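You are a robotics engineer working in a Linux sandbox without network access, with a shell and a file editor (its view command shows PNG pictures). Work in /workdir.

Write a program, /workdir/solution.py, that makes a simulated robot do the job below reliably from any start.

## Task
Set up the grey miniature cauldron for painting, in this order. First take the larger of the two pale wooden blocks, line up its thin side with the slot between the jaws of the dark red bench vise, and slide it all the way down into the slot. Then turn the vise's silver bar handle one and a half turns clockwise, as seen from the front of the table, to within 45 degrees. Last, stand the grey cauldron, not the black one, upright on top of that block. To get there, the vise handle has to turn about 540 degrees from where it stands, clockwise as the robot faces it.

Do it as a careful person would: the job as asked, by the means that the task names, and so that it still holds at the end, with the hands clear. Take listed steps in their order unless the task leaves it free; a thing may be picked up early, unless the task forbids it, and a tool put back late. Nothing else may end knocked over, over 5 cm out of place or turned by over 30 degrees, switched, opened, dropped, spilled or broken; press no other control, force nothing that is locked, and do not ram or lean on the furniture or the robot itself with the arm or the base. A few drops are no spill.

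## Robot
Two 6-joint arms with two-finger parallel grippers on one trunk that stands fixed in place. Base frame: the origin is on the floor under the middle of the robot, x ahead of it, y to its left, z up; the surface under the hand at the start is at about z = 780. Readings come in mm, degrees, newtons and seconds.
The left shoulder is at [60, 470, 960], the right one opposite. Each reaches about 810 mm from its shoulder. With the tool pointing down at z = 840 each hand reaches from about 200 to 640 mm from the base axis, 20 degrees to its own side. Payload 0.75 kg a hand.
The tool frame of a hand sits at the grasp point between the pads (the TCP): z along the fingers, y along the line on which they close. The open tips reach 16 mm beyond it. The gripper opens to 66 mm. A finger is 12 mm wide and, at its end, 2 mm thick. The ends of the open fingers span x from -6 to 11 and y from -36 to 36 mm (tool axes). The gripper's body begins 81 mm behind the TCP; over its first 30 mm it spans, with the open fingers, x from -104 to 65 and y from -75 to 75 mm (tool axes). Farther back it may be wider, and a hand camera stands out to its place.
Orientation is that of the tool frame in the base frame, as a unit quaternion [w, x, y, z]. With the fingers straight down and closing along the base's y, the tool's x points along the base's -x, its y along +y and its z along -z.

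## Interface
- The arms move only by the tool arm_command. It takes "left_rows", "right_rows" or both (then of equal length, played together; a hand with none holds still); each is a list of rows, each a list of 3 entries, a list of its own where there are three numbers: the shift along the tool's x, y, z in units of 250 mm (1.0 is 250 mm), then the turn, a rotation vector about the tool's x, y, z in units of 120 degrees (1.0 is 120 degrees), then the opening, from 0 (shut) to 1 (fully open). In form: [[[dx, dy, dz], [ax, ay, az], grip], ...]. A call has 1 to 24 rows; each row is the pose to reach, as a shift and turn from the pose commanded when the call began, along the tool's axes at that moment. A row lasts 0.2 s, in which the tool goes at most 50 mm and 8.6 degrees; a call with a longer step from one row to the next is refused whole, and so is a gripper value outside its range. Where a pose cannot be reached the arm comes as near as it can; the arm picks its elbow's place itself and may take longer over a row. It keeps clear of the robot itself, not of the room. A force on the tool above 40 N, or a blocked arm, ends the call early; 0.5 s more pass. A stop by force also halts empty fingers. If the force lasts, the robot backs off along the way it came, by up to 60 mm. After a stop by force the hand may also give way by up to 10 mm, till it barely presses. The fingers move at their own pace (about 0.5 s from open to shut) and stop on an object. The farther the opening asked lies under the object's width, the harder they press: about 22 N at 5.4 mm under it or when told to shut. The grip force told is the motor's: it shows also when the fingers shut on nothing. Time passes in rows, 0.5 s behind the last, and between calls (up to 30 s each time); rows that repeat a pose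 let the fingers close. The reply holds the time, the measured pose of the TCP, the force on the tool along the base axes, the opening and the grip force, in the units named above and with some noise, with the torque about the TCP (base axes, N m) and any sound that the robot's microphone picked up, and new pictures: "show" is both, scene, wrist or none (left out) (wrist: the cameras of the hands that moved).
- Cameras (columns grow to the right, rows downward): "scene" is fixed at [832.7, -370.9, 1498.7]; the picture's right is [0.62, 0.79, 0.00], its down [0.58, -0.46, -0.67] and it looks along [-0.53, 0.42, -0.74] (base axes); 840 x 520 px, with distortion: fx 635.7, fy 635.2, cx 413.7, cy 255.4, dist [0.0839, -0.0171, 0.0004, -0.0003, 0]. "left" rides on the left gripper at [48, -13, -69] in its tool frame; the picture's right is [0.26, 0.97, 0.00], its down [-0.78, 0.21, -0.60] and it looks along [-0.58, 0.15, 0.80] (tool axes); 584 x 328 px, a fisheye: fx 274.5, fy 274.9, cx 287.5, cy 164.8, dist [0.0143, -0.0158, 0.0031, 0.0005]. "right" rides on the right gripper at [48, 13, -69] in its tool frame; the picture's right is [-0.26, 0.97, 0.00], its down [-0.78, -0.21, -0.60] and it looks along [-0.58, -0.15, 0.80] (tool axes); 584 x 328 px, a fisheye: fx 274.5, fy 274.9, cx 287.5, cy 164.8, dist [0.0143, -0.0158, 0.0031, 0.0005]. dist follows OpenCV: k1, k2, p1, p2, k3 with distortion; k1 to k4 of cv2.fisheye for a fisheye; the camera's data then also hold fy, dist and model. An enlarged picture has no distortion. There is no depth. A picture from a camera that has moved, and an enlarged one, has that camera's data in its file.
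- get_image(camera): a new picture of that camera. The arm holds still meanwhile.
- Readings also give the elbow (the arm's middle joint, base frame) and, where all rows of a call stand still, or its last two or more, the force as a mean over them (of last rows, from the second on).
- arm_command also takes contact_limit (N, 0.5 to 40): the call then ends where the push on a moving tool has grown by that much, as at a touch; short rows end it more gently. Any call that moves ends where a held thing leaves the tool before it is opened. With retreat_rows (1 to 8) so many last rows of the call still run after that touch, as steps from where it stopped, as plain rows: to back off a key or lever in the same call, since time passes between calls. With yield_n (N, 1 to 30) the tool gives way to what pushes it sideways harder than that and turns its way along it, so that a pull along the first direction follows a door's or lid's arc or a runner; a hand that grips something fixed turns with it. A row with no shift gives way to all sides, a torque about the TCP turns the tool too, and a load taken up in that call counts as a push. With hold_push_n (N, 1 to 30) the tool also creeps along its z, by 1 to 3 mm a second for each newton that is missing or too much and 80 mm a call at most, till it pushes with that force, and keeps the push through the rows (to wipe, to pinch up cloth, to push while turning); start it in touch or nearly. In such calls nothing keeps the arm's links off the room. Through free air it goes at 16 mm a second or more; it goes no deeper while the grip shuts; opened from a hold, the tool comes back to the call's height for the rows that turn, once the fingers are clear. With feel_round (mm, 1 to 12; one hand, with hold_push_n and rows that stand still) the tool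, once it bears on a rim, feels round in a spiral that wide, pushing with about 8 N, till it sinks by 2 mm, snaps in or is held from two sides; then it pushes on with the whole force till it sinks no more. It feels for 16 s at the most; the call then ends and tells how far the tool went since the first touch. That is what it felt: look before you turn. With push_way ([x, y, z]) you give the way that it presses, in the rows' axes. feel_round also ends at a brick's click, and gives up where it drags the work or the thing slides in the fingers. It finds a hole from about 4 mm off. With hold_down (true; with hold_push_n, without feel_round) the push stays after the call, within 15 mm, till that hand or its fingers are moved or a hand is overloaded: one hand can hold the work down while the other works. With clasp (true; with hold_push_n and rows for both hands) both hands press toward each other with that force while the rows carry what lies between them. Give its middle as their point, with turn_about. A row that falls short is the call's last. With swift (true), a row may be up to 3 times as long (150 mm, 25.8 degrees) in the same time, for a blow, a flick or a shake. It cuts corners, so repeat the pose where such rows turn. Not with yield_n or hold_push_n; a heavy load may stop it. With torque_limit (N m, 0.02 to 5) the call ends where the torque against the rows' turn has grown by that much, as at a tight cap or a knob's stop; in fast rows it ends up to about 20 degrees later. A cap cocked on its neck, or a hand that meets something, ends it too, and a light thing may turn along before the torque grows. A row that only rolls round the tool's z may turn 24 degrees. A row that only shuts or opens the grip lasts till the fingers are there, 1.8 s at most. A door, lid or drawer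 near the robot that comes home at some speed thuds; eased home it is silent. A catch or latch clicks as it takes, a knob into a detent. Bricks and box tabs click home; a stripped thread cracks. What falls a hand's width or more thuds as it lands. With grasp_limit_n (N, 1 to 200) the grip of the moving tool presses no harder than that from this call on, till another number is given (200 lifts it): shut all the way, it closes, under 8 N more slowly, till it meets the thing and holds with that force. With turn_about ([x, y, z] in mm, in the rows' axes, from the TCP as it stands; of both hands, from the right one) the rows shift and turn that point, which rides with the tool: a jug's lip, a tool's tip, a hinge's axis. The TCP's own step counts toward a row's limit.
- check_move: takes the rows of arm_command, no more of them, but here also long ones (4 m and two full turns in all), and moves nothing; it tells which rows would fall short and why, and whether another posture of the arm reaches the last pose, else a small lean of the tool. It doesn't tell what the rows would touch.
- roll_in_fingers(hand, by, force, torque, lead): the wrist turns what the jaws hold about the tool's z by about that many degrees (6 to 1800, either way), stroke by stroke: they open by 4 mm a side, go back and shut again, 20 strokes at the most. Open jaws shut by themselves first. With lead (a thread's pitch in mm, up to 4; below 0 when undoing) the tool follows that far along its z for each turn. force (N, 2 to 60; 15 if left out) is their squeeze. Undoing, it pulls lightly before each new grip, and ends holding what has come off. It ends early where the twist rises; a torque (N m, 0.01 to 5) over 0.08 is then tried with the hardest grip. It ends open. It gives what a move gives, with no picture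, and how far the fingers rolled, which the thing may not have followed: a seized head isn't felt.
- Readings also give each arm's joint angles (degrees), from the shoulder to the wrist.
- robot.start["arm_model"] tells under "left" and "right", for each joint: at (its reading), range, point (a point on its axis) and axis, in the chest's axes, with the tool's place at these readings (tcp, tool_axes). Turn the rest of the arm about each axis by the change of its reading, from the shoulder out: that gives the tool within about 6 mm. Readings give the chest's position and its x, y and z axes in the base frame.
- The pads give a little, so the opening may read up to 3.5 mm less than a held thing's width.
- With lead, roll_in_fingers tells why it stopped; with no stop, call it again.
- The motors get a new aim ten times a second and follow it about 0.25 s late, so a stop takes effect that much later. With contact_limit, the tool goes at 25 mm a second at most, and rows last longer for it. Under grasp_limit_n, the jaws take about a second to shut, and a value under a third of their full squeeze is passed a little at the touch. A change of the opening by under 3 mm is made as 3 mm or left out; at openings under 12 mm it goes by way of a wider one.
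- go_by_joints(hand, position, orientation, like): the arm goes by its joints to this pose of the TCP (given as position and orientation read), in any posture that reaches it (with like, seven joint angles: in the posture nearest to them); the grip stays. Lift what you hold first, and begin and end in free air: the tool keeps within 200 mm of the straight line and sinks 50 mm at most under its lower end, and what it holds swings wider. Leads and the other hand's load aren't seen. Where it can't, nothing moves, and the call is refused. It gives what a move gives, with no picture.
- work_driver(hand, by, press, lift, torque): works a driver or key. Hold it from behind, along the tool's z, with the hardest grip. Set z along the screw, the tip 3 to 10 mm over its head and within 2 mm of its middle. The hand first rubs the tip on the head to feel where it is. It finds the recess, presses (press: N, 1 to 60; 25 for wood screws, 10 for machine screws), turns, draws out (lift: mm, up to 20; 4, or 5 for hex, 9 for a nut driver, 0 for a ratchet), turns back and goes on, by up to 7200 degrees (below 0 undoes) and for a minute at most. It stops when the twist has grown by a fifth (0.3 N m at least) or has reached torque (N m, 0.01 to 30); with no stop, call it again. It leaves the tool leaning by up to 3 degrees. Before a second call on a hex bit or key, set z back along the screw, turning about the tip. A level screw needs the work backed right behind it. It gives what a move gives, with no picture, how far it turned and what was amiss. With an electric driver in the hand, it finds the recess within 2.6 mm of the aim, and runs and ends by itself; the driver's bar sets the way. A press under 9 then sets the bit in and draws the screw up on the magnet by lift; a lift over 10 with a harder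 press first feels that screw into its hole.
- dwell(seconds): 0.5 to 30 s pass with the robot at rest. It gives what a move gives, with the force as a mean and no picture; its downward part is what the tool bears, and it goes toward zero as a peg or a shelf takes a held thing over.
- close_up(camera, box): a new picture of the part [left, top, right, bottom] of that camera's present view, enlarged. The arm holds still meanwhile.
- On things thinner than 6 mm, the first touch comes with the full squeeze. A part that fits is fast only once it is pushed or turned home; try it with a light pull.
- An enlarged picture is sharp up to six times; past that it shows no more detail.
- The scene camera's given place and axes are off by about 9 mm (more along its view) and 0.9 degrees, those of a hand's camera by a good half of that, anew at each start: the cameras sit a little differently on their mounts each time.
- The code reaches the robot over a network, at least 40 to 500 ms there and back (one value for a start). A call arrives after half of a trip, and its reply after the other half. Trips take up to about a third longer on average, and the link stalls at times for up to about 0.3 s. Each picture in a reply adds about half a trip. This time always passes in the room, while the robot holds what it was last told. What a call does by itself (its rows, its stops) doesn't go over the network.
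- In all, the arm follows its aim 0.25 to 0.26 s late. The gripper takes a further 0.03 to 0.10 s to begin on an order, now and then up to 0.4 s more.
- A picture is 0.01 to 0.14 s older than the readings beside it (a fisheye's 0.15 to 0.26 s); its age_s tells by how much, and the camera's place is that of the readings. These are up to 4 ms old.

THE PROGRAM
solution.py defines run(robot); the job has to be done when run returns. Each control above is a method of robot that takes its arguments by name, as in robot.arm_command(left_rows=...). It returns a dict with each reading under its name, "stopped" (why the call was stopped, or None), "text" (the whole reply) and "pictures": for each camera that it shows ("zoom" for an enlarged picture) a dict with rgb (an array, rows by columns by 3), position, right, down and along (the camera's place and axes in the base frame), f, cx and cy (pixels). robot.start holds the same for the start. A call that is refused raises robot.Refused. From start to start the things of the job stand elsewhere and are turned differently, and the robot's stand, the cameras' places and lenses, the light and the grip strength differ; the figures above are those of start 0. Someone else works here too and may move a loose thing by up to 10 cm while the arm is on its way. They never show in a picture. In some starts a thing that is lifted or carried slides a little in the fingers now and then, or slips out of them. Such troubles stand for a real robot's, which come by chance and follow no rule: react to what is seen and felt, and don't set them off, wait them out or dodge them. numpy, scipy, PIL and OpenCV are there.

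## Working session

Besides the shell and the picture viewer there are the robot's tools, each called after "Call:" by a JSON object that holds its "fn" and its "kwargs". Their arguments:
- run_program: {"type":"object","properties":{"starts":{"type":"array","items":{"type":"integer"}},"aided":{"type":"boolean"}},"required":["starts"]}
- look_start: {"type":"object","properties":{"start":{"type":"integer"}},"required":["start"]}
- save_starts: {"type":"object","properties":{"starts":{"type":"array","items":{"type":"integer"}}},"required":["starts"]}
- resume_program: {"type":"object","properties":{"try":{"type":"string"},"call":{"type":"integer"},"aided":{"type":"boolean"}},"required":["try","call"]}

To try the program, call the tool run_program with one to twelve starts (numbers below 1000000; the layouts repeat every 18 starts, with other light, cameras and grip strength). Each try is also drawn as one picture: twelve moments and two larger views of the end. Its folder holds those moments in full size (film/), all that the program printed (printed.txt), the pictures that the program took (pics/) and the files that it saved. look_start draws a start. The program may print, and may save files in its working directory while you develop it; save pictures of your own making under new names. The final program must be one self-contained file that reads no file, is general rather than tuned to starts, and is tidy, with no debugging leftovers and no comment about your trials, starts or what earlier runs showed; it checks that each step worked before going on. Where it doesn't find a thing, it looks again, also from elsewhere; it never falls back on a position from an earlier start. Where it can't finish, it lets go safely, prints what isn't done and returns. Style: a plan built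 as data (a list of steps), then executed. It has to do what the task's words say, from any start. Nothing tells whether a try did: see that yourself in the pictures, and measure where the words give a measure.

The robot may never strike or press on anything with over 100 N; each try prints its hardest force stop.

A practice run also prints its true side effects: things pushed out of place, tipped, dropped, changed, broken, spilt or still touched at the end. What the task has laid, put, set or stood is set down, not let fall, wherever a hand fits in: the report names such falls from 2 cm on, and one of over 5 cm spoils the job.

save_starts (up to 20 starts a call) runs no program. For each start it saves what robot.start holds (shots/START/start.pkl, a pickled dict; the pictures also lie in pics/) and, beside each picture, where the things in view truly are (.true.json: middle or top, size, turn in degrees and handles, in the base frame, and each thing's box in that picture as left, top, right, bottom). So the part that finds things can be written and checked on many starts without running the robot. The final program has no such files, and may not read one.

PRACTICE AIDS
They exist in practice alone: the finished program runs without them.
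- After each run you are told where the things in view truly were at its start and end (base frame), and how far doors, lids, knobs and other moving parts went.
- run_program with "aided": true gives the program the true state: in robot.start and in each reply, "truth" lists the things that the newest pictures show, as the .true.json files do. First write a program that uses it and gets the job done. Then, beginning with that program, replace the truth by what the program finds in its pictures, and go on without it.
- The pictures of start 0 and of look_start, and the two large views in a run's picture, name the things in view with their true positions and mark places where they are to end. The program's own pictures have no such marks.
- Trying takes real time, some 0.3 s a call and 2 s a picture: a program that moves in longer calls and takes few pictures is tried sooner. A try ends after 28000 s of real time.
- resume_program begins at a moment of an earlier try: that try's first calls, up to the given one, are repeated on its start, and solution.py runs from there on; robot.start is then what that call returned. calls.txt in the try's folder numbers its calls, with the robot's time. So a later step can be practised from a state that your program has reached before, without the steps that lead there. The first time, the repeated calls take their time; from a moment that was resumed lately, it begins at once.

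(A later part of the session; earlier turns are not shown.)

```bash
cd /workdir; cat src/00_geom.py src/10_shapes.py src/20_vision.py
```

```text
import copy
import functools
import itertools
import math
from typing import Callable, NamedTuple

import cv2
import numpy as np
from scipy.spatial import ConvexHull
from scipy.spatial.transform import Rotation


# ---------------------------------------------------------------- poses (4 x 4; mm and degrees)

X, Y, Z = np.eye(3)


def pose(place=(0, 0, 0), turn=(0, 0, 0)):
    T = np.eye(4)
    T[:3, :3] = cv2.Rodrigues(np.radians(np.asarray(turn, float)))[0]
    T[:3, 3] = place
    return T


def frame(place, axes):
    T = pose(place)
    T[:3, :3] = Rotation.from_matrix(np.array(axes, float).T).as_matrix()
    return T


def inv(T):
    U = np.eye(4)
    U[:3, :3] = T[:3, :3].T
    U[:3, 3] = -T[:3, :3].T @ T[:3, 3]
    return U


def apply(T, points):
    return np.asarray(points, float) @ T[:3, :3].T + T[:3, 3]


def turn_of(T):
    return np.degrees(Rotation.from_matrix(T[:3, :3]).as_rotvec())


def yaw_of(T):
    return math.degrees(math.atan2(T[1, 0] - T[0, 1], T[0, 0] + T[1, 1]))


def tilt_of(T):
    return math.degrees(math.acos(np.clip(T[2, 2], -1, 1)))


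def change(A, B):
    """The shift and turn that lead from pose A to pose B, in the axes of A."""
    D = inv(A) @ B
    return np.r_[D[:3, 3], turn_of(D)]


def nudged(T, by):
    """T shifted, and turned about its own origin, in the outer axes."""
    U = pose(turn=by[3:]) @ T
    U[:3, 3] = T[:3, 3] + by[:3]
    return U


def blend(A, B, share):
    by = change(A, B) * share
    return A @ pose(by[:3], by[3:])


def raised(T, height):
    return pose((0, 0, height)) @ T


def aimed(place, lean=0.0, heading=0.0):
    """Tool pose: fingers down, leaned forward by `lean`, then swung to `heading` about the vertical."""
    return pose(place, (0, 0, heading)) @ pose(turn=(0, 180 - lean, 0))


def wrap(angle, period=360.0):
    return (angle + period / 2) % period - period / 2


def unit(v):
    return v / np.maximum(np.linalg.norm(v, axis=-1, keepdims=True), 1e-9)


def grid(*spans):
    return np.array(list(itertools.product(*spans)), float)


def sigmoid(x):
    return 1 / (1 + np.exp(-np.clip(x, -30, 30)))


# ---------------------------------------------------------------- shapes of the things

BALL = unit(np.array([d for d in grid(*[(-1, 0, 1)] * 3) if d.any()]))


class Part:
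    """A convex body of one material: the hull of `points`, grown by `rounding`."""

    def __init__(self, points, material, rounding=0.0, creases=(), rough=False):
        self.points = np.asarray(points, float)
        self.material, self.rounding, self.creases, self.rough = material, rounding, creases, rough
        grown = (self.points[:, None] + rounding * BALL).reshape(-1, 3) if rounding else self.points
        self.planes = np.unique(ConvexHull(grown).equations.round(4), axis=0)
        self.middle = self.points.mean(0)
        self.radius = np.linalg.norm(self.points - self.middle, axis=1).max() + rounding

    def moved(self, T):
        part = copy.copy(self)
        part.points, part.middle, part.planes = apply(T, self.points), apply(T, self.middle), self.planes @ inv(T)
        return part

    def distance(self, points):
        return (points @ self.planes[:, :3].T + self.planes[:, 3]).max(-1)

    def entry(self, rays):
        """How far from the origin each ray enters the body; infinite where it misses."""
        found = np.full(len(rays), np.inf)
        near = self.middle @ self.middle - (rays @ self.middle) ** 2 < self.radius ** 2
        slope = rays[near] @ self.planes[:, :3].T
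        at = -self.planes[:, 3] / np.where(np.abs(slope) < 1e-9, 1e-9, slope)
        first = np.where(slope < 0, at, -np.inf).max(1)
        last = np.where(slope >= 0, at, np.inf).min(1)
        found[near] = np.where((first < last) & (first > 0), first, np.inf)
        return found

    def edges(self, spacing):
        """Outline and creases as seen from the origin: rows of point, tangent, outward normal, is-a-crease."""
        ahead = unit(self.middle)
        side = unit(np.cross(ahead, np.eye(3)[np.argmin(np.abs(ahead))]))
        depth = self.points @ ahead
        if self.rough or depth.min() < 1:
            return np.zeros((0, 10))
        flat = self.points @ np.column_stack([side, np.cross(ahead, side)]) / depth[:, None]
        ring = cv2.convexHull((flat * 1000).astype(np.float32), returnPoints=False).ravel()
        pairs = list(zip(ring, np.roll(ring, -1)))
        known = {frozenset(pair) for pair in pairs}
        pairs = np.array(pairs + [pair for pair in self.creases if frozenset(pair) not in known])
        a, b = self.points[pairs[:, 0]], self.points[pairs[:, 1]]
        ends = np.cumsum(np.linalg.norm(unit(a) - unit(b), axis=1))
        at = np.arange(spacing / 2, ends[-1], spacing)
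        k = np.searchsorted(ends, at)
        share = 1 - (ends[k] - at) / np.diff(ends, prepend=0)[k]
        normal = unit(np.cross(b, a))[k]
        points = a[k] + (b - a)[k] * share[:, None] + self.rounding * normal
        return np.column_stack([points, unit(b - a)[k], normal, k >= len(ring)])


def moved(parts, T):
    return [part.moved(T) for part in parts]


def box(x, y, z, material, rounding=0.0, **more):
    return Part(grid(*[(min(s) + rounding, max(s) - rounding) for s in (x, y, z)]), material, rounding, **more)


def lathe(profile, material, axis=2, middle=(0, 0, 0), rounding=0.0, sides=12):
    """A round body from pairs of radius and height along the given axis."""
    a = np.linspace(0, 2 * np.pi, sides, endpoint=False)
    rings = [np.column_stack([r * np.cos(a), r * np.sin(a), np.full(sides, h)]) for r, h in profile]
    return Part(np.roll(np.vstack(rings), axis + 1, axis=1) + middle, material, rounding)


@functools.lru_cache(maxsize=None)
def gripper(gap):
    """The two fingers at this opening, the gripper's body and the wrist, in the tool frame."""
    wedge = np.array([(-1.8, -.1, 15.6), (8.2, -.1, 15.6), (-1.8, 1.2, 15.6), (8.2, 1.2, 15.6),
                      (-20.4, 5, -37.7), (18, 4.5, -37.7), (-18, 20, -37.7), (19.6, 22.6, -37.7)])
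    knuckle = np.vstack([grid((-28, 31), (6, 31), (-60, -48)), grid((-19, 19), (4, 22), (-35,))])
    fingers = [Part((points + (0, gap / 2, 0)) * (1, side, 1), 'black', rough=points is knuckle)
               for side in (-1, 1) for points in (wedge, knuckle)]
    return fingers + [box((-104, 65), (-75, 75), (-111, -81), 'black', rough=True),
                      box((-45, 45), (-45, 45), (-240, -111), 'black', rough=True)]


FINGERTIP = np.array([3.2, 0, 15.6])

# The vise's frame lies on the table under the middle of the slot; x points from the handle to the fixed jaw.
SLOT_FLOOR, JAW_TOP = 30.0, 61.6
HUB = np.array([-123.0, 0, 44.0])
JAW_TRAVEL = 3.0 / 360
ARCH = [(11.9 * math.cos(a), 44 + 11.9 * math.sin(a)) for a in np.radians(np.linspace(20, 160, 9))]
VISE = [box((-45.7, 48.5), (-49.6, 49.6), (0, 7.6), 'red', 1.9),
        box((13.3, 44.1), (-31.5, 31.5), (4, 33), 'red', 2),
        box((18.7, 43.2), (-31, 31), (28, 61), 'red', 1.2),
        box((16.1, 18.7), (-31.8, 31.8), (33.7, JAW_TOP), 'steel'),
        box((-75.7, 20), (-23.7, 23.7), (8, SLOT_FLOOR), 'red', 2),
        Part([(x, y, z) for x in (-74.8, -62.1) for y, z in ARCH + [(-17.6, 29), (17.6, 29)]], 'red', 1),
        *[box((-58.8, 15), (side * 23.2, side * 25.8), (24.6, 30), 'steel') for side in (-1, 1)],
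        *[lathe([(4.7, 7), (4.7, 11.3)], 'steel', 2, at) for at in grid((-34.1, 36.8), (-39, 39), (0,))]]
JAW = [box((-34.3, -18.7), (-31.3, 31.3), (30, 60.8), 'red', 1.5),
       box((-39.1, -19.2), (-32.1, 32.1), (20, 34), 'red', 2),
       box((-18.7, -16.1), (-31.8, 31.8), (33.7, JAW_TOP), 'steel'),
       lathe([(5.2, -114), (5.2, -28)], 'steel', 0, HUB * (0, 0, 1)),
       lathe([(7.9, -130.9), (7.9, -113.2)], 'steel', 0, HUB * (0, 0, 1), sides=16)]
HANDLE = [lathe([(3, -30.5), (3, 30.5)], 'steel', 1),
          *[lathe([(5.1, side * 30.3), (5.1, side * 37.7)], 'black', 1) for side in (-1, 1)]]

# The block's thin side is along its x. The cauldron's lugs are along its y and one foot is on its x.
BLOCK_HALF = np.array([12.5, 20, 20])
BLOCK = [box(*zip(-BLOCK_HALF, BLOCK_HALF), 'wood',
             creases=[(i, i | bit) for i in range(8) for bit in (1, 2, 4) if not i & bit])]
POT_HALF, FOOT_RADIUS, RIM_HEIGHT = 24.0, 15.3, 22.4
RIM = np.array([apply(pose(turn=Z * a), (24.8, 0, RIM_HEIGHT)) for a in range(0, 361, 20)])
POT_MARKS = [*[box((-3.2, 3.2), (side * 23, side * 30.4), (14.1, 21), 'grey', 1.2) for side in (-1, 1)],
             *[lathe([(1.4, -POT_HALF), (4.2, -15)], 'grey', 2, apply(pose(turn=Z * a), X * FOOT_RADIUS))
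               for a in (0, 120, 240)]]
POT = [lathe([(13.2, -18), (20.6, -15), (22.9, -12), (25.9, -8), (27.8, -4), (28.8, 0), (29, 4), (28.2, 8),
              (26.6, 12), (24, 16)], 'grey', sides=32),
       lathe([(22.6, 14), (23.5, 21.2)], 'grey', sides=24),
       lathe([(20.2, 21.2), (20.2, 21.4)], 'hollow', sides=32),
       *[Part(ends, 'grey', 1.5) for ends in zip(RIM, RIM[1:])], *POT_MARKS]
SHAPES = {'vise': VISE, 'jaw': JAW, 'handle': HANDLE, 'block': BLOCK, 'cauldron': POT}


# ---------------------------------------------------------------- matching shapes to pictures

def sample(image, pixels):
    return cv2.remap(image, pixels.astype(np.float32), None, cv2.INTER_LINEAR, borderMode=cv2.BORDER_REPLICATE)


def sharpness(difference, total):
    """From 0 to 1: how clearly two colours differ, given their difference and their sum."""
    contrast = (difference ** 2).sum(-1) / (total.sum(-1) / 760 + .05)
    return contrast / (contrast + 16 ** 2)


class View:
    """One picture. `mount` is its camera's given pose on `carrier`, the hand that bears it."""

    def __init__(self, picture, carrier, carrier_pose, balance=1.0):
        self.data, self.carrier, self.focal = picture, carrier, picture['f']
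        self.rgb = (picture['rgb'] * balance).astype(np.float32)
        self.soft = cv2.GaussianBlur(self.rgb, (0, 0), self.focal / 275)
        self.mount = inv(carrier_pose) @ frame(picture['position'], [picture[k] for k in ('right', 'down', 'along')])
        self.fisheye = picture.get('model') == 'fisheye'

    def pixels(self, points):
        k = self.data.get('dist', np.zeros(4))
        if self.fisheye:
            off = np.maximum(np.hypot(points[..., 0], points[..., 1]), 1e-9)
            angle = np.arctan2(off, points[..., 2])
            xy = points[..., :2] * (angle * np.polyval([*k[::-1], 1], angle ** 2) / off)[..., None]
        else:
            xy = points[..., :2] / np.maximum(points[..., 2:], 1e-3)
            xy = xy * np.polyval([k[1], k[0], 1], np.minimum((xy * xy).sum(-1, keepdims=True), 2))
        return xy * [self.focal, self.data.get('fy', self.focal)] + [self.data['cx'], self.data['cy']]

    def busy(self):
        """From 0 to 1 for each pixel: how sharply the colour changes there."""
        slopes = [cv2.Sobel(self.soft, -1, dx, 1 - dx, scale=self.focal / 700) for dx in (0, 1)]
        return sharpness(np.concatenate(slopes, -1), 2 * self.soft)

    def shows(self, pixels, margin=4):
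        height, width = self.rgb.shape[:2]
        u, v = np.abs(pixels[..., 0] - width / 2), np.abs(pixels[..., 1] - height / 2)
        inside = (u < width / 2 - margin) & (v < height / 2 - margin)
        return inside & (np.hypot(u, v) < .49 * width) if self.fisheye else inside


def white_balance(view, carrier_pose):
    """The gains that give the bare table top in front of a hand its usual colour."""
    bare = grid(np.arange(340, 481, 10), carrier_pose[1, 3] + np.arange(-100, 101, 10), (TABLE,))
    at = view.pixels(apply(inv(carrier_pose @ view.mount), bare))[None]
    return np.array([178, 142, 100]) / np.maximum(np.median(sample(view.rgb, at)[view.shows(at)], axis=0), 20)


def looks_like(material, colours):
    """How well pixel colours suit a material, from 0 to 1."""
    r, g, b = np.moveaxis(colours, -1, 0)
    red = sigmoid((np.minimum(r - g, r - 2 * g + b) / (r + g + 12) - .09) / .025)
    warmth = (r - b) / (r + b + 12)
    if material == 'red':
        return red
    if material == 'black':
        return sigmoid((80 - np.maximum(r, b)) / 10) * (1 - .7 * red)
    if material == 'grey':
        return .25 + .75 * sigmoid((.2 - warmth) / .03)
    if material == 'wood':
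        return sigmoid((warmth - .06) / .03) * sigmoid((r - 45) / 8) * (1 - .7 * red)
    return 1 - .7 * red


class Outline:
    """The edges that a shape at pose T (in the camera's frame) would show, with `others` standing around it."""

    def __init__(self, view, parts, T, others=(), spacing=4.0, most=None):
        self.view = view
        parts = moved(parts, T)
        each = [part.edges(spacing / view.focal) for part in parts]
        edges = np.column_stack([np.vstack(each), np.repeat(np.arange(len(each)), [len(e) for e in each])])
        whole = len(edges)
        edges = edges[view.shows(view.pixels(edges[:, :3]))]
        points, normals, crease, owner = edges[:, :3], edges[:, 6:9], edges[:, 9] > 0, edges[:, 10]
        far = np.linalg.norm(points, axis=1)
        aside = normals * np.maximum(far * 1.5 / view.focal, .4)[:, None]
        rays = unit(np.vstack([points - aside, points + aside, points]))
        everything = parts + list(others)
        hits = np.array([part.entry(rays) for part in everything]).reshape(len(everything), 3, len(points))
        depth = hits.min(0)
        first = np.where(np.isinf(depth), -1, hits.argmin(0))
        inner, outer = np.array([part.material for part in everything] + [''])[first[:2]]
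        free = (depth[2] > far - .6) | ((first[2] == owner) & ~crease)
        bordering = (first[0] == owner) & (inner != outer) & ((depth[1] > far - 2) | (first[1] < len(parts)))
        keep = np.flatnonzero(free & (crease | bordering))
        self.share = len(keep) / max(whole, 1)
        if most and len(keep) > most:
            keep = keep[np.linspace(0, len(keep) - 1, most).astype(int)]
        self.points, self.inner, self.outer = points[keep], inner[keep], outer[keep]
        self.pixels = view.pixels(self.points)
        self.along = unit(view.pixels(self.points + .05 * edges[keep, 3:6]) - self.pixels)
        self.across = self.along[:, ::-1] * (1, -1)
        outward = view.pixels(self.points + .05 * normals[keep]) - self.pixels
        self.across *= np.sign((outward * self.across).sum(1))[:, None]

    def __len__(self):
        return len(self.points)

    def slopes(self, T):
        """By how many pixels each edge moves across itself as the shape at T shifts or turns along its axes."""
        tried = [apply(T @ pose(d[:3], d[3:]) @ inv(T), self.points) for d in np.eye(6) * .01]
        return ((self.view.pixels(np.array(tried)) - self.pixels) * self.across).sum(-1).T / .01

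    def evidence(self, inside, outside, near_inside, near_outside):
        """From 0 to 1: a sharp change of colour, with the right materials on its two sides."""
        score = sharpness(near_inside - near_outside, near_inside + near_outside)
        for a, b in set(zip(self.inner, self.outer)):
            k = (self.inner == a) & (self.outer == b)
            score[k] *= looks_like(a, inside[k])
            if b:
                score[k] *= looks_like(b, outside[k])
            elif a in ('red', 'black'):
                score[k] *= 1 - .85 * looks_like(a, outside[k])
        return score

    def sweep(self, shifts):
        """How well the outline fits at each of these shifts (camera axes)."""
        at = self.view.pixels(self.points[:, None] + shifts)
        step = self.across[:, None] * self.view.focal / 110
        inside, outside = sample(self.view.soft, at - step), sample(self.view.soft, at + step)
        return (self.evidence(inside, outside, inside, outside) * self.view.shows(at)).mean(0)

    def plainness(self, shifts=np.zeros((1, 3))):
        """At each of these shifts, from 0 to 1: how free of other edges the faces within the outline are."""
        pairs = [(np.roll(self.points, len(self) // k, 0), share) for k in (2, 3, 5) for share in (.3, .5)]
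        points = np.vstack([self.points + (other - self.points) * share for other, share in pairs])
        room = np.linalg.norm(unit(points)[:, None] - unit(self.points), axis=-1).min(1) * np.linalg.norm(points[0])
        points = points[room >= min(6, np.quantile(room, .9))]
        points = points[::len(points) // 24 + 1]
        return sigmoid((.33 - sample(self.view.busy, self.view.pixels(points[:, None] + shifts)).mean(0)) / .04)

    def crossings(self, reach):
        """The picture's edges up to `reach` pixels across the outline: their offsets and their evidence."""
        steps = np.arange(-reach - 3.5, reach + 3.51, .5)
        at = self.pixels[:, None] + steps[:, None] * self.across[:, None]
        c = sum(sample(self.view.rgb, at + k * self.along[:, None]) for k in (-1.5, 0, 1.5)) / 3
        slope = np.linalg.norm(c[:, 4:-8] - c[:, 8:-4], axis=-1)
        before, here, after = slope[:, :-2], slope[:, 1:-1], slope[:, 2:]
        offsets = steps[7:-7] + np.clip((before - after) / np.minimum(before - 2 * here + after, -1e-6), -1, 1) / 4
        score = self.evidence(c[:, 2:-12], c[:, 12:-2], c[:, 5:-9], c[:, 9:-5])
        return offsets, score * (here >= before) * (here > after) * self.view.shows(at[:, 7:-7], 2)


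FEWEST_EDGES = 15


def refine(view, parts, prior, cov, T, others):
    """Pull pose T onto the picture's edges, under a Gaussian prior. Returns the quality, pose and covariance."""
    weight = np.linalg.inv(cov)
    reaches, spare = [5, 3, 2, 1.2], 6
    while reaches:
        outline = Outline(view, parts, T, others, 4 * max(1, view.focal / 600))
        if len(outline) < FEWEST_EDGES:
            return 0.0, T, cov
        scale = view.focal / np.median(np.linalg.norm(outline.points, axis=1))
        reach = max(3, reaches[0] * scale)
        offsets, score = outline.crossings(reach)
        slopes, by, away = outline.slopes(T), np.zeros(6), change(prior, T)
        for width in np.geomspace(reach / 2, max(.9, reach / 4), 8):
            gain = score / (1 + ((offsets - (slopes @ by)[:, None]) / width) ** 2) ** 2
            wanted = offsets[np.arange(len(outline)), gain.argmax(1)]
            pull = slopes.T * gain.max(1) / (2 * max(width, .4 * scale)) ** 2
            certainty = pull @ slopes + weight
            by = np.linalg.solve(certainty, pull @ wanted - weight @ away)
        T = T @ pose(by[:3], by[3:])
        if spare and np.abs(slopes @ by).max() > reach / 5:
            spare -= 1
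        else:
            reaches.pop(0)
    return gain.max(1).mean(), T, np.linalg.inv(certainty)


def locate(view, parts, prior, cov, others):
    """Match a shape that is about at `prior`: try shifts across and along the line of sight, and refine the best."""
    outline = Outline(view, parts, prior, others, most=100)
    if len(outline) < FEWEST_EDGES:
        return 0.0, prior, cov
    middle = outline.points.mean(0)
    far, axes = np.linalg.norm(middle), np.linalg.svd(middle[None])[2]
    lever = np.radians(np.cross(np.eye(3), apply(inv(prior), middle))).T
    effect = axes @ prior[:3, :3] @ np.hstack([np.eye(3), lever])
    spread = effect @ cov @ effect.T + .3 * np.eye(3)
    across, along = spread[1:, 1:], np.linalg.inv(spread)[0, 0] ** -.5
    count = min(25, int(3.5 * math.sqrt(np.linalg.eigvalsh(across)[-1]) * 180 / far))
    shifts = grid(*[np.arange(-count, count + 1) * far / 180] * 2)
    oddness = (shifts @ np.linalg.inv(across) * shifts).sum(1)
    scores = outline.sweep(shifts @ axes[1:]) * (1 - .012 * oddness)
    best = shifts[scores.argmax()]
    rest = np.where(np.linalg.norm(shifts - best, axis=1) > 3, scores, 0)
    picks = [best, shifts[rest.argmax()]] if rest.max() > .7 * scores.max() else [best]
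    starts = [cov @ effect[1:].T @ np.linalg.solve(across, shift) for shift in picks]
    if along > far / 35:
        starts += [starts[0] + cov @ effect.T @ np.linalg.solve(spread, X * depth) for depth in (-along, along)]
    fits = [refine(view, parts, prior, cov, prior @ pose(by[:3], by[3:]), others) for by in starts]
    return max(fits, key=lambda fit: fit[0])
```

```bash
cd /workdir; cat src/30_arm.py src/40_world.py src/50_moves.py
```

```text
# ---------------------------------------------------------------- the arms

class Chain:
    """Kinematics of one arm, from the robot's own arm model."""

    def __init__(self, start, side):
        model = start['arm_model'][side]
        chest = frame(start['chest position'], start['chest axes'])
        self.used = [i for i, (low, high) in enumerate(model['range']) if high > low]
        self.rest, self.ranges, points, axes = (np.array(model[k], float)[self.used]
                                                for k in ('at', 'range', 'point', 'axis'))
        self.points, self.axes = apply(chest, points), unit(axes) @ chest[:3, :3].T
        self.tip = chest @ frame(model['tcp'], model['tool_axes'])
        self.hand = 1 if side == 'right' else -1

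    def links(self, joints):
        T, links = np.eye(4), []
        for axis, point, angle in zip(self.axes, self.points, joints - self.rest):
            step = pose(turn=axis * angle)
            step[:3, 3] = point - step[:3, :3] @ point
            T = T @ step
            links.append(T)
        return np.array(links)

    def tool(self, joints):
        return self.links(joints)[-1] @ self.tip

    def solve(self, T, joints):
        """The joint angles near `joints` that put the tool at T, or None."""
        weights = np.array([1, 1, 1, 4, 4, 4.0])
        for _ in range(40):
            links = self.links(joints)
            now = links[-1] @ self.tip
            error = np.r_[T[:3, 3] - now[:3, 3], turn_of(T @ inv(now))] * weights
            if np.abs(error).max() < .02:
                return joints
            axes = np.einsum('kij,kj->ki', links[:, :3, :3], self.axes)
            points = np.einsum('kij,kj->ki', links[:, :3, :3], self.points) + links[:, :3, 3]
            slopes = np.hstack([np.radians(np.cross(axes, now[:3, 3] - points)), axes]) * weights
            step = np.linalg.solve(slopes @ slopes.T + 1e-3 * np.eye(6), slopes @ error)
            joints = joints + step * min(1, 25 / np.abs(step).max())
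        return None

    def posture(self, T):
        """The joint angles for T with the elbow up and the wrist bent downward, or None."""
        way = apply(T, (0, 0, -200)) - self.points[1]
        waist = self.hand * math.degrees(math.atan2(way[1], way[0]))
        joints = self.solve(T, np.array([waist, 25, 85, 0, 60, wrap(waist - self.hand * (yaw_of(T @ inv(aimed((0, 0, 0))))))]))
        if joints is None:
            return None
        if joints[4] < 0:
            joints = joints * (1, 1, 1, 1, -1, 1) + (0, 0, 0, 180, 0, 180)
        joints = self.solve(T, wrap(joints))
        return joints if self.allows(joints) else None

    def allows(self, joints):
        return (joints is not None and joints[2] > 30
                and np.all(joints > self.ranges[:, 0] + 4) and np.all(joints < self.ranges[:, 1] - 4))

    def strain(self, joints):
        """Zero for a comfortable posture; it grows as the elbow or the wrist straightens or a joint nears its end."""
        ends = np.minimum(joints - self.ranges[:, 0], self.ranges[:, 1] - joints).min()
        return sum(max(0, lack) ** 2 for lack in ((62 - joints[2]) / 12, (32 - joints[4]) / 10, (35 - ends) / 20))


class Hand:
    """One arm. Each joint rests short of its aim by a sag and by friction; both are learned and made up for."""
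    WIDEST = 66.0
    SAG = (.05, 1.55, .55, 0, .1, 0)
    FRICTION = (.12, 1.35, .15, .15, .2, .1)
    SLACK = np.array([.04, .05, .07, .2, .2, .3])

    def __init__(self, robot, side):
        self.robot, self.side, self.chain = robot, side, Chain(robot.start, side)
        self.outward, self.way = -self.chain.hand, np.ones(6)
        self.opening = self.asked = 1.0
        self.trail = np.column_stack([self.SAG, self.FRICTION])
        self.doubt = np.array([np.diag([.3, .1]) ** 2] * 6)
        self.note(robot.start)
        self.aim, self.seen_at = self.read, self.joints

    def note(self, reply):
        w, x, y, z = reply[self.side + '_orientation']
        self.read = frame(reply[self.side + '_position'], Rotation.from_quat([x, y, z, w]).as_matrix().T)
        told = np.array(reply[self.side + '_joint angles'], float)[self.chain.used]
        solved = self.chain.solve(self.read, told)
        self.joints = told if solved is None or np.abs(solved - told).max() > 3 else solved
        self.gap = reply[self.side + '_finger_gap']

    def crept(self, shift):
        """Take note that the arm has come to rest a little off its last reading."""
        joints = self.chain.solve(pose(shift) @ self.read, self.joints)
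        if joints is not None:
            self.read, self.joints = pose(shift) @ self.read, joints

    def jump(self, joints):
        """Go to a posture through free air by the robot's own joint move, which also makes the aim known."""
        T = self.chain.tool(joints)
        like = np.zeros(7)
        like[self.chain.used] = joints
        self.way = np.where(joints < self.joints, -1.0, 1.0)
        reply = self.robot.go_by_joints(hand=self.side, position=T[:3, 3].tolist(), like=like.tolist(),
                                        orientation=np.roll(Rotation.from_matrix(T[:3, :3]).as_quat(), 1).tolist())
        self.note(self.robot.dwell(seconds=.6))
        self.aim = self.read if reply['stopped'] else T
        return not reply['stopped']

    def follow(self, postures, free=True):
        """Run through joint postures, one a row. Returns False if the arm was stopped."""
        aims, last, way = [], self.joints, self.way
        for joints in postures:
            moving = np.abs(joints - last) > self.SLACK
            before, way = way, np.where(moving, np.sign(joints - last), way)
            lead = way * self.trail[:, 1] - self.trail[:, 0]
            if not aims and way[1] != before[1]:
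                aims.append(self.chain.tool(last + lead))
            aims.append(self.chain.tool(joints + lead))
            last = np.where(moving, joints, last)
        self.way = way
        done = self.command(aims + aims[-1:])
        if done and free:
            self.learn(self.joints - (postures[-1] + lead))
        return done

    def learn(self, lags):
        for j, lag in enumerate(lags):
            seen = np.array([1, -self.way[j]])
            doubt = self.doubt[j] + np.diag([.12, .02]) ** 2
            gain = doubt @ seen / (seen @ doubt @ seen + .1 ** 2)
            self.trail[j] += gain * np.clip(lag - seen @ self.trail[j], -1.5, 1.5)
            self.doubt[j] = doubt - np.outer(gain, seen @ doubt)
        self.trail[:, 1] = np.clip(self.trail[:, 1], 0, np.array(self.FRICTION) + .5)

    def command(self, aims, **limits):
        rows = []
        for A, B in zip([self.aim] + aims, aims):
            by = change(A, B)
            count = int(max(np.linalg.norm(by[:3]) / 48, np.linalg.norm(by[3:]) / 8.2)) + 1
            rows += [blend(A, B, (k + 1) / count) for k in range(count)]
        while rows:
            batch, rows = rows[:24], rows[24:]
            steps = [change(self.aim, T) for T in batch]
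            limits[self.side + '_rows'] = [[(s[:3] / 250).tolist(), (s[3:] / 120).tolist(), self.opening] for s in steps]
            reply = self.robot.arm_command(**limits)
            self.note(reply)
            self.aim, self.asked = batch[-1], self.opening
            if reply['stopped']:
                self.aim = self.read
                self.doubt[:, 0, 0] += .3 ** 2
                return False
        return True

    def inch(self, swing=0.0, sink=0.0):
        """Swing the aim about the first joint and let it sink; neither turns the sticky shoulder joint back."""
        waist = pose(self.chain.points[0])
        return self.command([raised(waist @ pose(turn=Z * swing) @ inv(waist) @ self.aim, -sink)] * 2)

    def open_to(self, gap, **limits):
        self.opening = float(np.clip(gap / self.WIDEST, 0, 1))
        return self.command([self.aim] * 2, **limits)


# ---------------------------------------------------------------- what is known of the hands and the things

TABLE = 780.0
GOOD_MATCH = {'vise': .35, 'handle': .3, 'block': .3, 'cauldron': .26, 'left': .65, 'right': .65}
CELL = 50.0


class World:
    """A Gaussian belief about the errors of the joints and cameras and about the poses of the things."""
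    MISMATCH = np.diag([.3, .3, .3, .25, .25, .25]) ** 2
    PLAY = np.array([.15, .2, .25, .6, .45, .6])

    def __init__(self, hands):
        self.hands, self.places = hands, {}
        names = list(hands) + [side + ' camera' for side in hands] + list(SHAPES)
        self.slots = {name: slice(6 * i, 6 * i + 6) for i, name in enumerate(names)}
        self.state, self.cov = np.zeros(6 * len(names)), np.zeros((6 * len(names),) * 2)
        for side in hands:
            self.loosen(side, (.8, .8, 1, 2.5, 2.5, 3))
            self.loosen(side + ' camera', (3.5, 3.5, 4.5, .35, .35, .35))

    def copy(self):
        twin = copy.copy(self)
        twin.places, twin.state, twin.cov = dict(self.places), self.state.copy(), self.cov.copy()
        return twin

    def loosen(self, name, spread):
        self.cov[self.slots[name], self.slots[name]] += np.diag(spread) ** 2

    def put(self, name, T, parent, spread):
        """Take the thing to be at T in the frame of `parent`, give or take `spread`."""
        slot = self.slots[name]
        self.places[name] = parent, T
        self.state[slot] = self.cov[slot] = self.cov[:, slot] = 0
        self.loosen(name, spread)
        if name == 'vise':
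            self.places.setdefault('jaw', ('vise', np.eye(4)))

    def hand_over(self, name, parent, spread):
        """From now on the thing, where it is, goes with another parent."""
        self.put(name, self.within(name, parent), parent, spread)

    def pose(self, name, state=None):
        state = self.state if state is None else state
        if name == 'base':
            return np.eye(4)
        if name in self.hands:
            return self.hands[name].chain.tool(self.hands[name].joints + state[self.slots[name]])
        parent, T = self.places[name]
        return self.pose(parent, state) @ nudged(T, state[self.slots[name]])

    def within(self, name, other):
        return inv(self.pose(other)) @ self.pose(name)

    def camera(self, view, state):
        return self.pose(view.carrier, state) @ nudged(view.mount, state[self.slots[view.carrier + ' camera']])

    def shape(self, name):
        return gripper(self.hands[name].gap) if name in self.hands else SHAPES[name]

    def held_by(self, side):
        return [name for name, (parent, _) in self.places.items() if parent == side]

    def parts(self, names, origin=np.eye(4)):
        return [part for name in names for part in moved(self.shape(name), inv(origin) @ self.pose(name))]

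    def drift(self):
        """The gears have play, so the joints' errors change a little with each move."""
        for side, hand in self.hands.items():
            travel = np.abs(hand.joints - hand.seen_at)
            self.loosen(side, self.PLAY * np.clip(travel / 8 + travel.max() / 40, .12, 1))
            hand.seen_at = hand.joints

    def others(self, view, *names):
        """The parts of everything else, as the camera of this view has them."""
        return self.parts([n for n in [*self.hands, *self.places] if n not in names], self.camera(view, self.state))

    def exposed(self, view, name):
        """The share of a thing that is in the picture and isn't hidden by something else."""
        points = np.vstack([part.points for part in self.parts([name], self.camera(view, self.state))])
        depth = np.min([part.entry(unit(points)) for part in self.others(view, name)], axis=0)
        return np.mean(view.shows(view.pixels(points)) & (depth > np.linalg.norm(points, axis=1) - 1))

    def measure(self, view, name):
        """Match a thing in a picture and, if it fits, learn from it. Returns the quality of the fit."""
        def seen(state):
            return inv(self.camera(view, state)) @ self.pose(name, state)

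        prior = seen(self.state)
        slopes = np.column_stack([change(prior, seen(self.state + d)) for d in np.eye(len(self.state)) * .01]) / .01
        cov = slopes @ self.cov @ slopes.T + self.MISMATCH
        names = [name, 'jaw'] if name == 'vise' else [name]
        parts = self.parts(names, self.pose(name))
        quality, T, remaining = locate(view, parts, prior, cov, self.others(view, *names))
        if quality >= GOOD_MATCH[name]:
            gain, by = self.cov @ slopes.T @ np.linalg.inv(cov), np.zeros(len(self.state))
            for _ in range(3):
                by = gain @ (change(seen(self.state + by), T) + slopes @ by)
            self.state, self.cov = self.state + by, self.cov - gain @ (cov - remaining) @ gain.T
        return quality

    def solidity(self, view, name):
        """From 0 to 1: whether a thing shows edges nearly all round, and plain faces between them."""
        outline = Outline(view, self.parts([name], self.camera(view, self.state)), np.eye(4), self.others(view, name))
        if len(outline) < FEWEST_EDGES:
            return 0.0
        evidence = outline.crossings(max(1, .8 * view.focal / np.linalg.norm(outline.points[0])))[1].max(1)
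        return sigmoid((np.mean(evidence > .3) - .68) / .05) * outline.plainness()[0]

    def spin(self, view, name, parts, axis, angles):
        """Turn the belief of a thing about one of its axes, to the angle at which these parts of it show best."""
        T = inv(self.camera(view, self.state)) @ self.pose(name)
        others = self.others(view, name) + moved([part for part in SHAPES[name] if part not in parts], T)
        scale = view.focal / np.linalg.norm(T[:3, 3])

        def score(angle):
            outline = Outline(view, parts, T @ pose(turn=axis * angle), others, max(2, scale))
            return (outline.crossings(max(2, 1.2 * scale))[1].max(1) - .4).sum() if len(outline) else 0

        parent, rest = self.places[name]
        self.places[name] = parent, rest @ pose(turn=axis * max(angles, key=score))
        turn = np.r_[0, 0, 0, rest[:3, :3] @ axis * 4]
        self.cov[self.slots[name], self.slots[name]] += np.outer(turn, turn)

    def candidates(self, view, parts, stances, parent, cells, count):
        """The best poses (in the frame of `parent`) of a shape in any of `stances`, in squares around `cells`."""
        ground = inv(self.camera(view, self.state)) @ self.pose(parent)
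        span = np.arange(-CELL / 2, CELL / 2, 2.5)
        shifts, found = grid(span, span, (0,)), []
        for cell in cells:
            at = view.pixels(apply(ground, cell + shifts + stances[0][:3, 3] * (0, 0, 1)))[None]
            if (looks_like(parts[0].material, sample(view.soft, at)) * view.shows(at)).max() < .6:
                continue
            for stance in stances:
                outline = Outline(view, parts, ground @ pose(cell) @ stance, most=56)
                if len(outline) >= FEWEST_EDGES:
                    moves = shifts @ ground[:3, :3].T
                    scores = outline.sweep(moves) * (outline.plainness(moves) if parts == BLOCK else 1)
                    found.append((scores.max(), pose(cell + shifts[scores.argmax()]) @ stance))
        best = []
        for _, T in sorted(found, key=lambda f: -f[0]):
            if sum(np.linalg.norm(T[:3, 3] - U[:3, 3]) < 20 for U in best) < 2:
                best.append(T)
        return best[:count]


# ---------------------------------------------------------------- looking and moving

EMPTY_GAP = 22.0
LOOSE_HEIGHT = 50.0


class Trouble(Exception):
    """A step can't be finished."""


def apart(A, B):
    """How far two poses of the hand are apart sideways, a degree of turn counting as a millimetre."""
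    return np.linalg.norm(A[:2, 3] - B[:2, 3]) + np.linalg.norm(change(A, B)[3:])


def skin(parts):
    """Points spread over the surfaces of these parts."""
    return np.vstack([part.points if len(part.points) > 12 else
                      np.vstack([np.linspace(a, b, 7) for a, b in itertools.combinations(part.points, 2)])
                      for part in parts])


def nearest(points, parts, limit):
    for part in parts:
        near = points[np.linalg.norm(points - part.middle, axis=1) < part.radius + max(limit, 0)]
        if len(near):
            limit = min(limit, part.distance(near).min())
    return limit


class Cell:
    """The robot at its table: pictures that update the belief, and moves that rely on it."""

    def __init__(self, robot):
        self.robot = robot
        self.hands = {side: Hand(robot, side) for side in ('left', 'right')}
        self.lenses = {side: View(robot.start['pictures'][side], side, hand.read) for side, hand in self.hands.items()}
        self.balances = {side: 1.0 for side in self.hands}
        self.world = World(self.hands)

    def picture(self, hand, around=None, size=0.0):
        """A view from a hand's camera; with `around`, an enlargement of `size` mm round that point."""
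        lens = self.lenses[hand.side]
        if around is None:
            picture = self.robot.get_image(camera=hand.side)['pictures'][hand.side]
        else:
            point = apply(inv(self.world.camera(lens, self.world.state)), around)
            limits = np.array(lens.rgb.shape[1::-1])
            half = min(lens.focal * size / np.linalg.norm(point), limits.min() - 2) / 2
            middle = np.clip(lens.pixels(point), half + 1, limits - half - 1)
            reply = self.robot.close_up(camera=hand.side, box=[int(v) for v in np.r_[middle - half, middle + half]])
            picture = reply['pictures']['zoom']
        hand.crept(picture['position'] - (hand.read @ lens.mount)[:3, 3])
        self.world.drift()
        return View(picture, hand.side, hand.read, self.balances[hand.side])

    def sees(self, view, name):
        """Measure a thing in a view. True if it is about where it was expected."""
        return self.world.measure(view, name) >= GOOD_MATCH[name]

    def look(self, hand, *names):
        """Measure these things in a new picture. True if the last one is about where it was expected."""
        view = self.picture(hand)
        return [self.sees(view, name) for name in names][-1]

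    def clearance(self, hand, poses, gap=None, without=(), over=itertools.repeat(0)):
        """The least distance from the hand and what it holds to the known things and to heights `over` the table."""
        world = self.world
        held = [name for name in world.held_by(hand.side) if name not in without]
        own = gripper(hand.gap if gap is None else gap) + world.parts(held, world.pose(hand.side))
        things = world.parts([n for n in [*self.hands, *world.places] if n not in (hand.side, *held, *without)])
        points, corners = skin(own), np.vstack([part.points for part in things])
        table = world.pose('vise')[2, 3] if 'vise' in world.places else TABLE
        least = 30.0
        for T, height in zip(poses, over):
            placed = apply(T, points)
            least = nearest(placed, things, min(least, placed[:, 2].min() - table - height))
            least = nearest(apply(inv(T), corners), own, least)
        return least

    def postures(self, hand, stops, step):
        """True joint angles on straight lines through the stops, or by the joints where a line won't do."""
        chain = hand.chain
        path = [hand.joints + self.world.state[self.world.slots[hand.side]]]
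        for stop in stops:
            begin = chain.tool(path[-1])
            by = change(begin, stop)
            count = int(max(np.linalg.norm(by[:3]) / step, np.linalg.norm(by[3:]) / 6)) + 1
            leg = [path[-1]]
            for k in range(count):
                joints = chain.solve(blend(begin, stop, (k + 1) / count), leg[-1])
                if not chain.allows(joints) or joints[4] < 6 or np.abs(joints - leg[-1]).max() > 18:
                    end = chain.posture(stop)
                    if end is None:
                        return None
                    leg = list(np.linspace(leg[0], end, max(count, int(np.abs(end - leg[0]).max() / 6)) + 2))
                    break
                leg.append(joints)
            path += leg[1:]
        return path[1:]

    def move(self, hand, stops, step=8.0, free=True):
        """Go through the stops at `step` mm a row. Returns False if the arm can't or was stopped."""
        path = self.postures(hand, stops, step)
        done = path is not None and hand.follow(np.array(path) - self.world.state[self.world.slots[hand.side]], free)
        if self.has_dropped(hand):
            raise Trouble('the load has slipped out of the fingers')
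        return done

    def has_dropped(self, hand):
        lost = self.world.held_by(hand.side) if hand.gap < EMPTY_GAP else []
        for name in lost:
            self.world.hand_over(name, 'vise', (10,) * 6)
        return bool(lost)

    def is_at(self, hand, goal, within):
        off = change(self.world.pose(hand.side), goal)
        return np.linalg.norm(off[:3]) <= within and np.linalg.norm(off[3:]) <= max(1.5, within / 3)

    def settle(self, hand, goal, within):
        for _ in range(2):
            if not self.is_at(hand, goal, within):
                self.move(hand, [goal])

    def route(self, hand, goal):
        """Stops that lead to the goal clear of everything known and, between its ends, over any loose thing."""
        here = self.world.pose(hand.side)
        wanted = min(14, self.clearance(hand, [here]) - 1.5, self.clearance(hand, [goal]) - 1.5)
        low = min(here[2, 3], goal[2, 3])
        best = -np.inf, None
        for height in [None] + [low + extra for extra in (20, 35, 50, 70, 100, 140, 190)]:
            stops = [goal] if height is None else [raised(T, max(0, height - T[2, 3])) for T in (here, goal)] + [goal]
            path = self.postures(hand, stops, 12)
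            if path is not None:
                poses = [hand.chain.tool(joints) for joints in path]
                over = [min(LOOSE_HEIGHT, apart(T, here), apart(T, goal)) for T in poses]
                room = self.clearance(hand, poses, over=over)
                if room >= wanted:
                    return stops
                best = max(best, (room, stops), key=lambda option: option[0])
        if best[0] < min(2, wanted):
            raise Trouble('there is no clear way for the arm')
        return best[1]

    def travel(self, hand, goal, within=3.0):
        if self.is_at(hand, goal, within) and abs(hand.opening - hand.asked) < .01:
            return
        for _ in range(3):
            if self.move(hand, self.route(hand, goal), 25):
                return self.settle(hand, goal, within)
            self.back_off(hand)
        raise Trouble('the arm keeps being stopped on its way')

    def back_off(self, hand, by=45.0):
        """Draw the hand back along its fingers, or lift it if that leaves more room."""
        here = self.world.pose(hand.side)
        ways = [here @ pose(-by * Z), raised(here, by)]
        ways = [T for T in ways if self.postures(hand, [T], 12) is not None]
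        if ways:
            room = [min(5, self.clearance(hand, [blend(here, T, .3), T])) for T in ways]
            self.move(hand, [ways[np.argmax(room)]], 10, free=False)

    def cost(self, hand, poses, gap, without=()):
        """How awkward or tight these poses are; infinite if one is out of reach or the first is blocked."""
        postures = [hand.chain.posture(T) for T in poses]
        if any(joints is None for joints in postures):
            return np.inf
        room = self.clearance(hand, poses[:1], gap, without)
        return np.inf if room < 0 else max(map(hand.chain.strain, postures)) + (max(0, 8 - room) / 3) ** 2

    def face(self, hand, point, distance):
        """Bring a hand to where its camera has this point just below the fingertips. False if it can't."""
        camera = self.lenses[hand.side].mount[:3, 3]
        sight = camera + distance * unit(np.array([15, 0, 10]) - camera)
        poses = [aimed(point, lean) @ pose(-sight) for lean in (10, 25, 40)]
        costs = [self.cost(hand, [T], Hand.WIDEST) + k / 2 for k, T in enumerate(poses)]
        if np.isfinite(min(costs)):
            hand.opening = 1.0
            self.travel(hand, poses[np.argmin(costs)], 15)
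        return np.isfinite(min(costs))
```

```bash
cd /workdir; cat src/60_loads.py src/65_finder.py
```

```text
# ---------------------------------------------------------------- how the things lie, are held and are set down

def with_tip_at(place, lean, heading=0.0, tip=FINGERTIP):
    return aimed(place, lean, heading) @ pose(-np.asarray(tip))


def resting(parts, tilt, yaw):
    """A shape lying on the plane z = 0, tilted about its y and then turned about the vertical."""
    T = pose(turn=Z * yaw) @ pose(turn=Y * tilt)
    return raised(T, -min(part.points[:, 2].min() - part.rounding for part in moved(parts, T)))


class Load(NamedTuple):
    stances: list   # its usual poses on a level face
    tumbles: list   # its poses after a fall
    grasps: list    # tool poses in its frame, the best first
    steep: list     # more of them, to get it out of a tight place
    gaps: tuple     # the least and the most opening of a good hold
    parked: list    # its poses when it is put aside
    goals: list     # its poses in the frame of its seat
    heights: tuple  # over the goal, where it is looked at on the way down
    slack: tuple    # how far it may be off the goal along x and y


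def block_grasps(tip, leans):
    return [S @ with_tip_at(tip, lean) for lean in leans for S in BLOCK_TURNS]


def neck_grasps(leans):
    return [with_tip_at(Z * RIM_HEIGHT, lean, heading + half, (2.7, 0, 8.5))
            for lean in leans for heading in range(40, 141, 20) for half in (0, 180)]


BLOCK_TURNS = [pose(turn=X * a) @ pose(turn=Z * b) for a in (0, 90, 180, 270) for b in (0, 180)]
LOADS = {
    'block': Load(
        stances=[resting(BLOCK, tilt, yaw) for tilt, span in ((0, 180), (90, 90)) for yaw in range(0, span, 15)],
        tumbles=[resting(BLOCK, tilt, yaw) for tilt in (25, 65) for yaw in range(0, 360, 20)],
        grasps=block_grasps((5, 0, 10), (45, 50, 40, 55, 60)),
        steep=block_grasps((4, 0, 2), (15, 75, 0, 90, 30, 60)),
        gaps=(35, 43),
        parked=[resting(BLOCK, tilt, 0) @ S for tilt in (0, 90) for S in BLOCK_TURNS],
        goals=[raised(S, BLOCK_HALF[2]) for S in BLOCK_TURNS],
        heights=(52, 39, 24, 5),
        slack=(4, 8)),
    'cauldron': Load(
        stances=[resting(POT, 0, 0)],
        tumbles=[resting(POT, tilt, yaw) for tilt in (20, 38, 65, 98) for yaw in range(0, 360, 24)],
        grasps=neck_grasps((45, 35, 25, 60, 75)),
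        steep=neck_grasps((15, 0)),
        gaps=(43, 58),
        parked=[resting(POT, 0, yaw) for yaw in range(0, 360, 45)],
        goals=[pose((-(-1) ** k * FOOT_RADIUS / 4, 0, POT_HALF), Z * 60 * k) for k in range(6)],
        heights=(26, 13),
        slack=(1.2, 6))}

# Rows of the bar's angle, clockwise from upright, and of the y and z, from the hub, of the fingers that push it.
STROKE = np.array([(-80, 49, 22), (-48, 36, 24), (-30, 28, 29), (0, 10, 31), (30, -6, 30), (60, -18, 22),
                   (90, -25, 9), (120, -26, -6), (145, -24, -18)], float)
TURN, TURN_SLACK = 540.0, 16.0


def pushing(angle, way):
    """The shut fingers, in the frame of the jaw, that have pushed the bar to this angle; way -1 mirrors it."""
    y, z = (np.interp(angle, STROKE[:, 0], column) for column in STROKE.T[1:])
    return with_tip_at(HUB + (0, way * y, z), 36, 0, FINGERTIP - 9 * Z)


# ---------------------------------------------------------------- finding the things

LIKELY_MATCH, SURE_MATCH, FINE_MATCH = .36, .42, .55
SURVEYS = [dict(left=130, right=-130), dict(left=230, right=-30), dict(left=30, right=-230), dict(left=330, right=-330)]
SPOTS = [(-220, -20), (-220, 110), (-220, -150), (-90, 110), (-90, -110), (0, 0), (40, 130), (40, -130), (-220, 250),
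         (-220, -280), (-60, 250), (-60, -250)]


class Match(NamedTuple):
    quality: float = 0.0
    world: World = None


def try_out(world, view, name):
    """Match a thing in a trial belief. Flat wooden things have some of a block's edges too, so a block must look solid."""
    quality = world.measure(view, name)
    return Match(quality * world.solidity(view, name) if name == 'block' else quality, world)


def best_of(*matches):
    return max(matches, key=lambda match: match.quality)


class Finder(Cell):
    """The worker is the hand on the vise's side; the watcher looks at the slot from the other side."""

    def __init__(self, robot):
        super().__init__(robot)
        self.worker = self.watcher = None
        self.homes, self.misses = {}, {name: [] for name in LOADS}

    def search(self, view, name, stances, parent, cells, spread, avoid=()):
        """The best match of a thing in a view, with the belief that goes with it."""
        best = Match()
        for T in self.world.candidates(view, SHAPES[name] + (JAW if name == 'vise' else []), stances, parent, cells, 6):
            trial = self.world.copy()
            trial.put(name, T, parent, spread)
            if trial.exposed(view, name) > .55 and all(np.linalg.norm(T[:3, 3] - place) > 15 for place in avoid):
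                best = best_of(best, try_out(trial, view, name))
        return best

    def calibrate(self, hand):
        """Learn a camera's colour cast from the table, and its true place on the hand from the fingers."""
        self.balances[hand.side] *= white_balance(self.picture(hand), hand.read)
        view, best = self.picture(hand), Match()
        for depth in (0, -9, 9):
            trial = self.world.copy()
            trial.state[trial.slots[hand.side + ' camera']][:3] += view.mount[:3, 2] * depth
            best = best_of(best, Match(round(trial.measure(view, hand.side), 1), trial))
        if best.quality >= GOOD_MATCH[hand.side]:
            self.world = best.world
        return view

    def spot_vise(self, view, cells):
        stances = [pose((0, 0, TABLE + dz), Z * yaw) for yaw in range(-56, 60, 7) for dz in (-15, 15)]
        return self.search(view, 'vise', stances, 'base', cells, (25, 25, 14, .3, .3, 12))

    def find_vise(self):
        """Survey the table with both hands, and make sure of what looks like the vise from close by."""
        cells = grid(np.arange(450, 801, CELL), np.arange(-400, 401, CELL), (0,))
        for survey in SURVEYS:
            for hand in sorted(self.hands.values(), key=lambda h: h.outward * (h.read[1, 3] - survey[h.side])):
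                hand.jump(hand.chain.posture(aimed((350, survey[hand.side], 1000), 5)))
            views = [self.calibrate(hand) for hand in self.hands.values()]
            blank, found = self.world, best_of(*[self.spot_vise(view, cells) for view in views])
            if found.quality < LIKELY_MATCH:
                continue
            self.world, T = found.world, found.world.pose('vise')
            worker, watcher = sorted(self.hands.values(), key=lambda hand: -hand.outward * T[1, 3])
            self.retire(watcher)
            self.face(worker, apply(T, HUB), 260)
            view = self.picture(worker)
            self.world.loosen('vise', (6, 6, 6, 0, 0, 2))
            found, self.world = Match(self.world.measure(view, 'vise'), self.world), blank
            if found.quality < FINE_MATCH:
                found = best_of(found, self.spot_vise(view, [T[:3, 3] * (1, 1, 0)]))
            if found.quality >= SURE_MATCH:
                self.world, self.worker, self.watcher = found.world, worker, watcher
                return
        raise Trouble('the vise is not to be seen')

    def pick_out(self, view, name, cells, enough, avoid=()):
        """Search a view for a loose thing as it usually stands; short of `enough`, also tumbled or up on the vise."""
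        load = LOADS[name]
        found = self.search(view, name, load.stances, 'vise', cells, (12, 12, 1, .5, .5, 10), avoid)
        if found.quality >= enough:
            return found
        perches = [cell + Z * z for cell in cells if np.linalg.norm(cell) < 70 for z in (SLOT_FLOOR, JAW_TOP + 4)]
        fallen = self.search(view, name, load.stances + load.tumbles, 'vise', [*cells, *perches],
                             (12, 12, 5, 10, 10, 10), avoid)
        return fallen if fallen.quality > found.quality + .04 else found

    def find(self, name):
        """Look for a loose thing, first where it was seen last, and make sure of it from close by."""
        self.retire(self.watcher)
        spots, span = SPOTS, np.arange(-125, 126, CELL)
        rejected = [a for a, b in itertools.combinations(self.misses[name], 2) if np.linalg.norm(a - b) < 20]
        if name in self.world.places:
            last = self.world.within(name, 'vise')[:2, 3]
            spots = sorted([last, *SPOTS], key=lambda spot: np.linalg.norm(spot - last))
        for x, y in spots:
            faced = self.face(self.worker, apply(self.world.pose('vise'), (x, y, 20)), 260)
            self.world.places.pop(name, None)
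            if faced:
                view = self.picture(self.worker)
                self.sees(view, 'vise')
                found = self.pick_out(view, name, grid(span + x, span + y, (0,)), SURE_MATCH, rejected)
                if found.quality >= LIKELY_MATCH:
                    self.world = found.world
                    rejected.append(self.world.within(name, 'vise')[:3, 3])
                    if self.inspect(name):
                        self.homes.setdefault(name, self.world.within(name, 'vise')[:3, 3] * (1, 1, 0))
                        return True
        self.world.places.pop(name, None)
        self.misses[name].clear()
        return False

    def knows(self, name):
        return name in self.world.places

    def inspect(self, name):
        """Check a find in an enlarged picture from close by, and settle how it lies."""
        self.face(self.worker, self.world.pose(name)[:3, 3], 215)
        self.look(self.worker, 'vise')
        view = self.picture(self.worker, self.world.pose(name)[:3, 3], 110)
        trial = self.world.copy()
        trial.loosen(name, (3, 3, 0, 0, 0, 3))
        found = try_out(trial, view, name)
        if found.quality < FINE_MATCH:
            cell = self.world.within(name, 'vise')[:3, 3] * (1, 1, 0)
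            del self.world.places[name]
            other = self.pick_out(view, name, [cell], FINE_MATCH)
            found = other if other.quality > found.quality + .04 else found
        self.world = found.world
        if name == 'cauldron' and found.quality >= LIKELY_MATCH:
            self.world.spin(view, name, POT_MARKS, Z, range(0, 360, 4))
            return self.world.measure(view, name) >= SURE_MATCH and self.is_grey(view)
        return found.quality >= LIKELY_MATCH

    def is_grey(self, view):
        """Whether the cauldron's rim is too light, against what lies around it, to be black."""
        T = inv(self.world.camera(view, self.world.state)) @ self.world.pose('cauldron')
        rim, ground = (np.median(sample(view.rgb, view.pixels(apply(T, ring))[None]))
                       for ring in (RIM, RIM * (1.8, 1.8, 0)))
        return rim > .42 * ground

    def retire(self, hand):
        self.travel(hand, aimed((350, 310 * hand.outward, 1010), 5), 30)

    def watch(self):
        side = self.watcher.outward
        self.travel(self.watcher, self.world.pose('vise') @ aimed((-75, side * 150, 135), 40, -side * 65), 20)

    def side_view(self):
        """The watcher's picture of the slot and of what is in and over it."""
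        view = self.picture(self.watcher, apply(self.world.pose('vise'), (-10, 0, 80)), 170)
        self.sees(view, 'vise')
        return view
```

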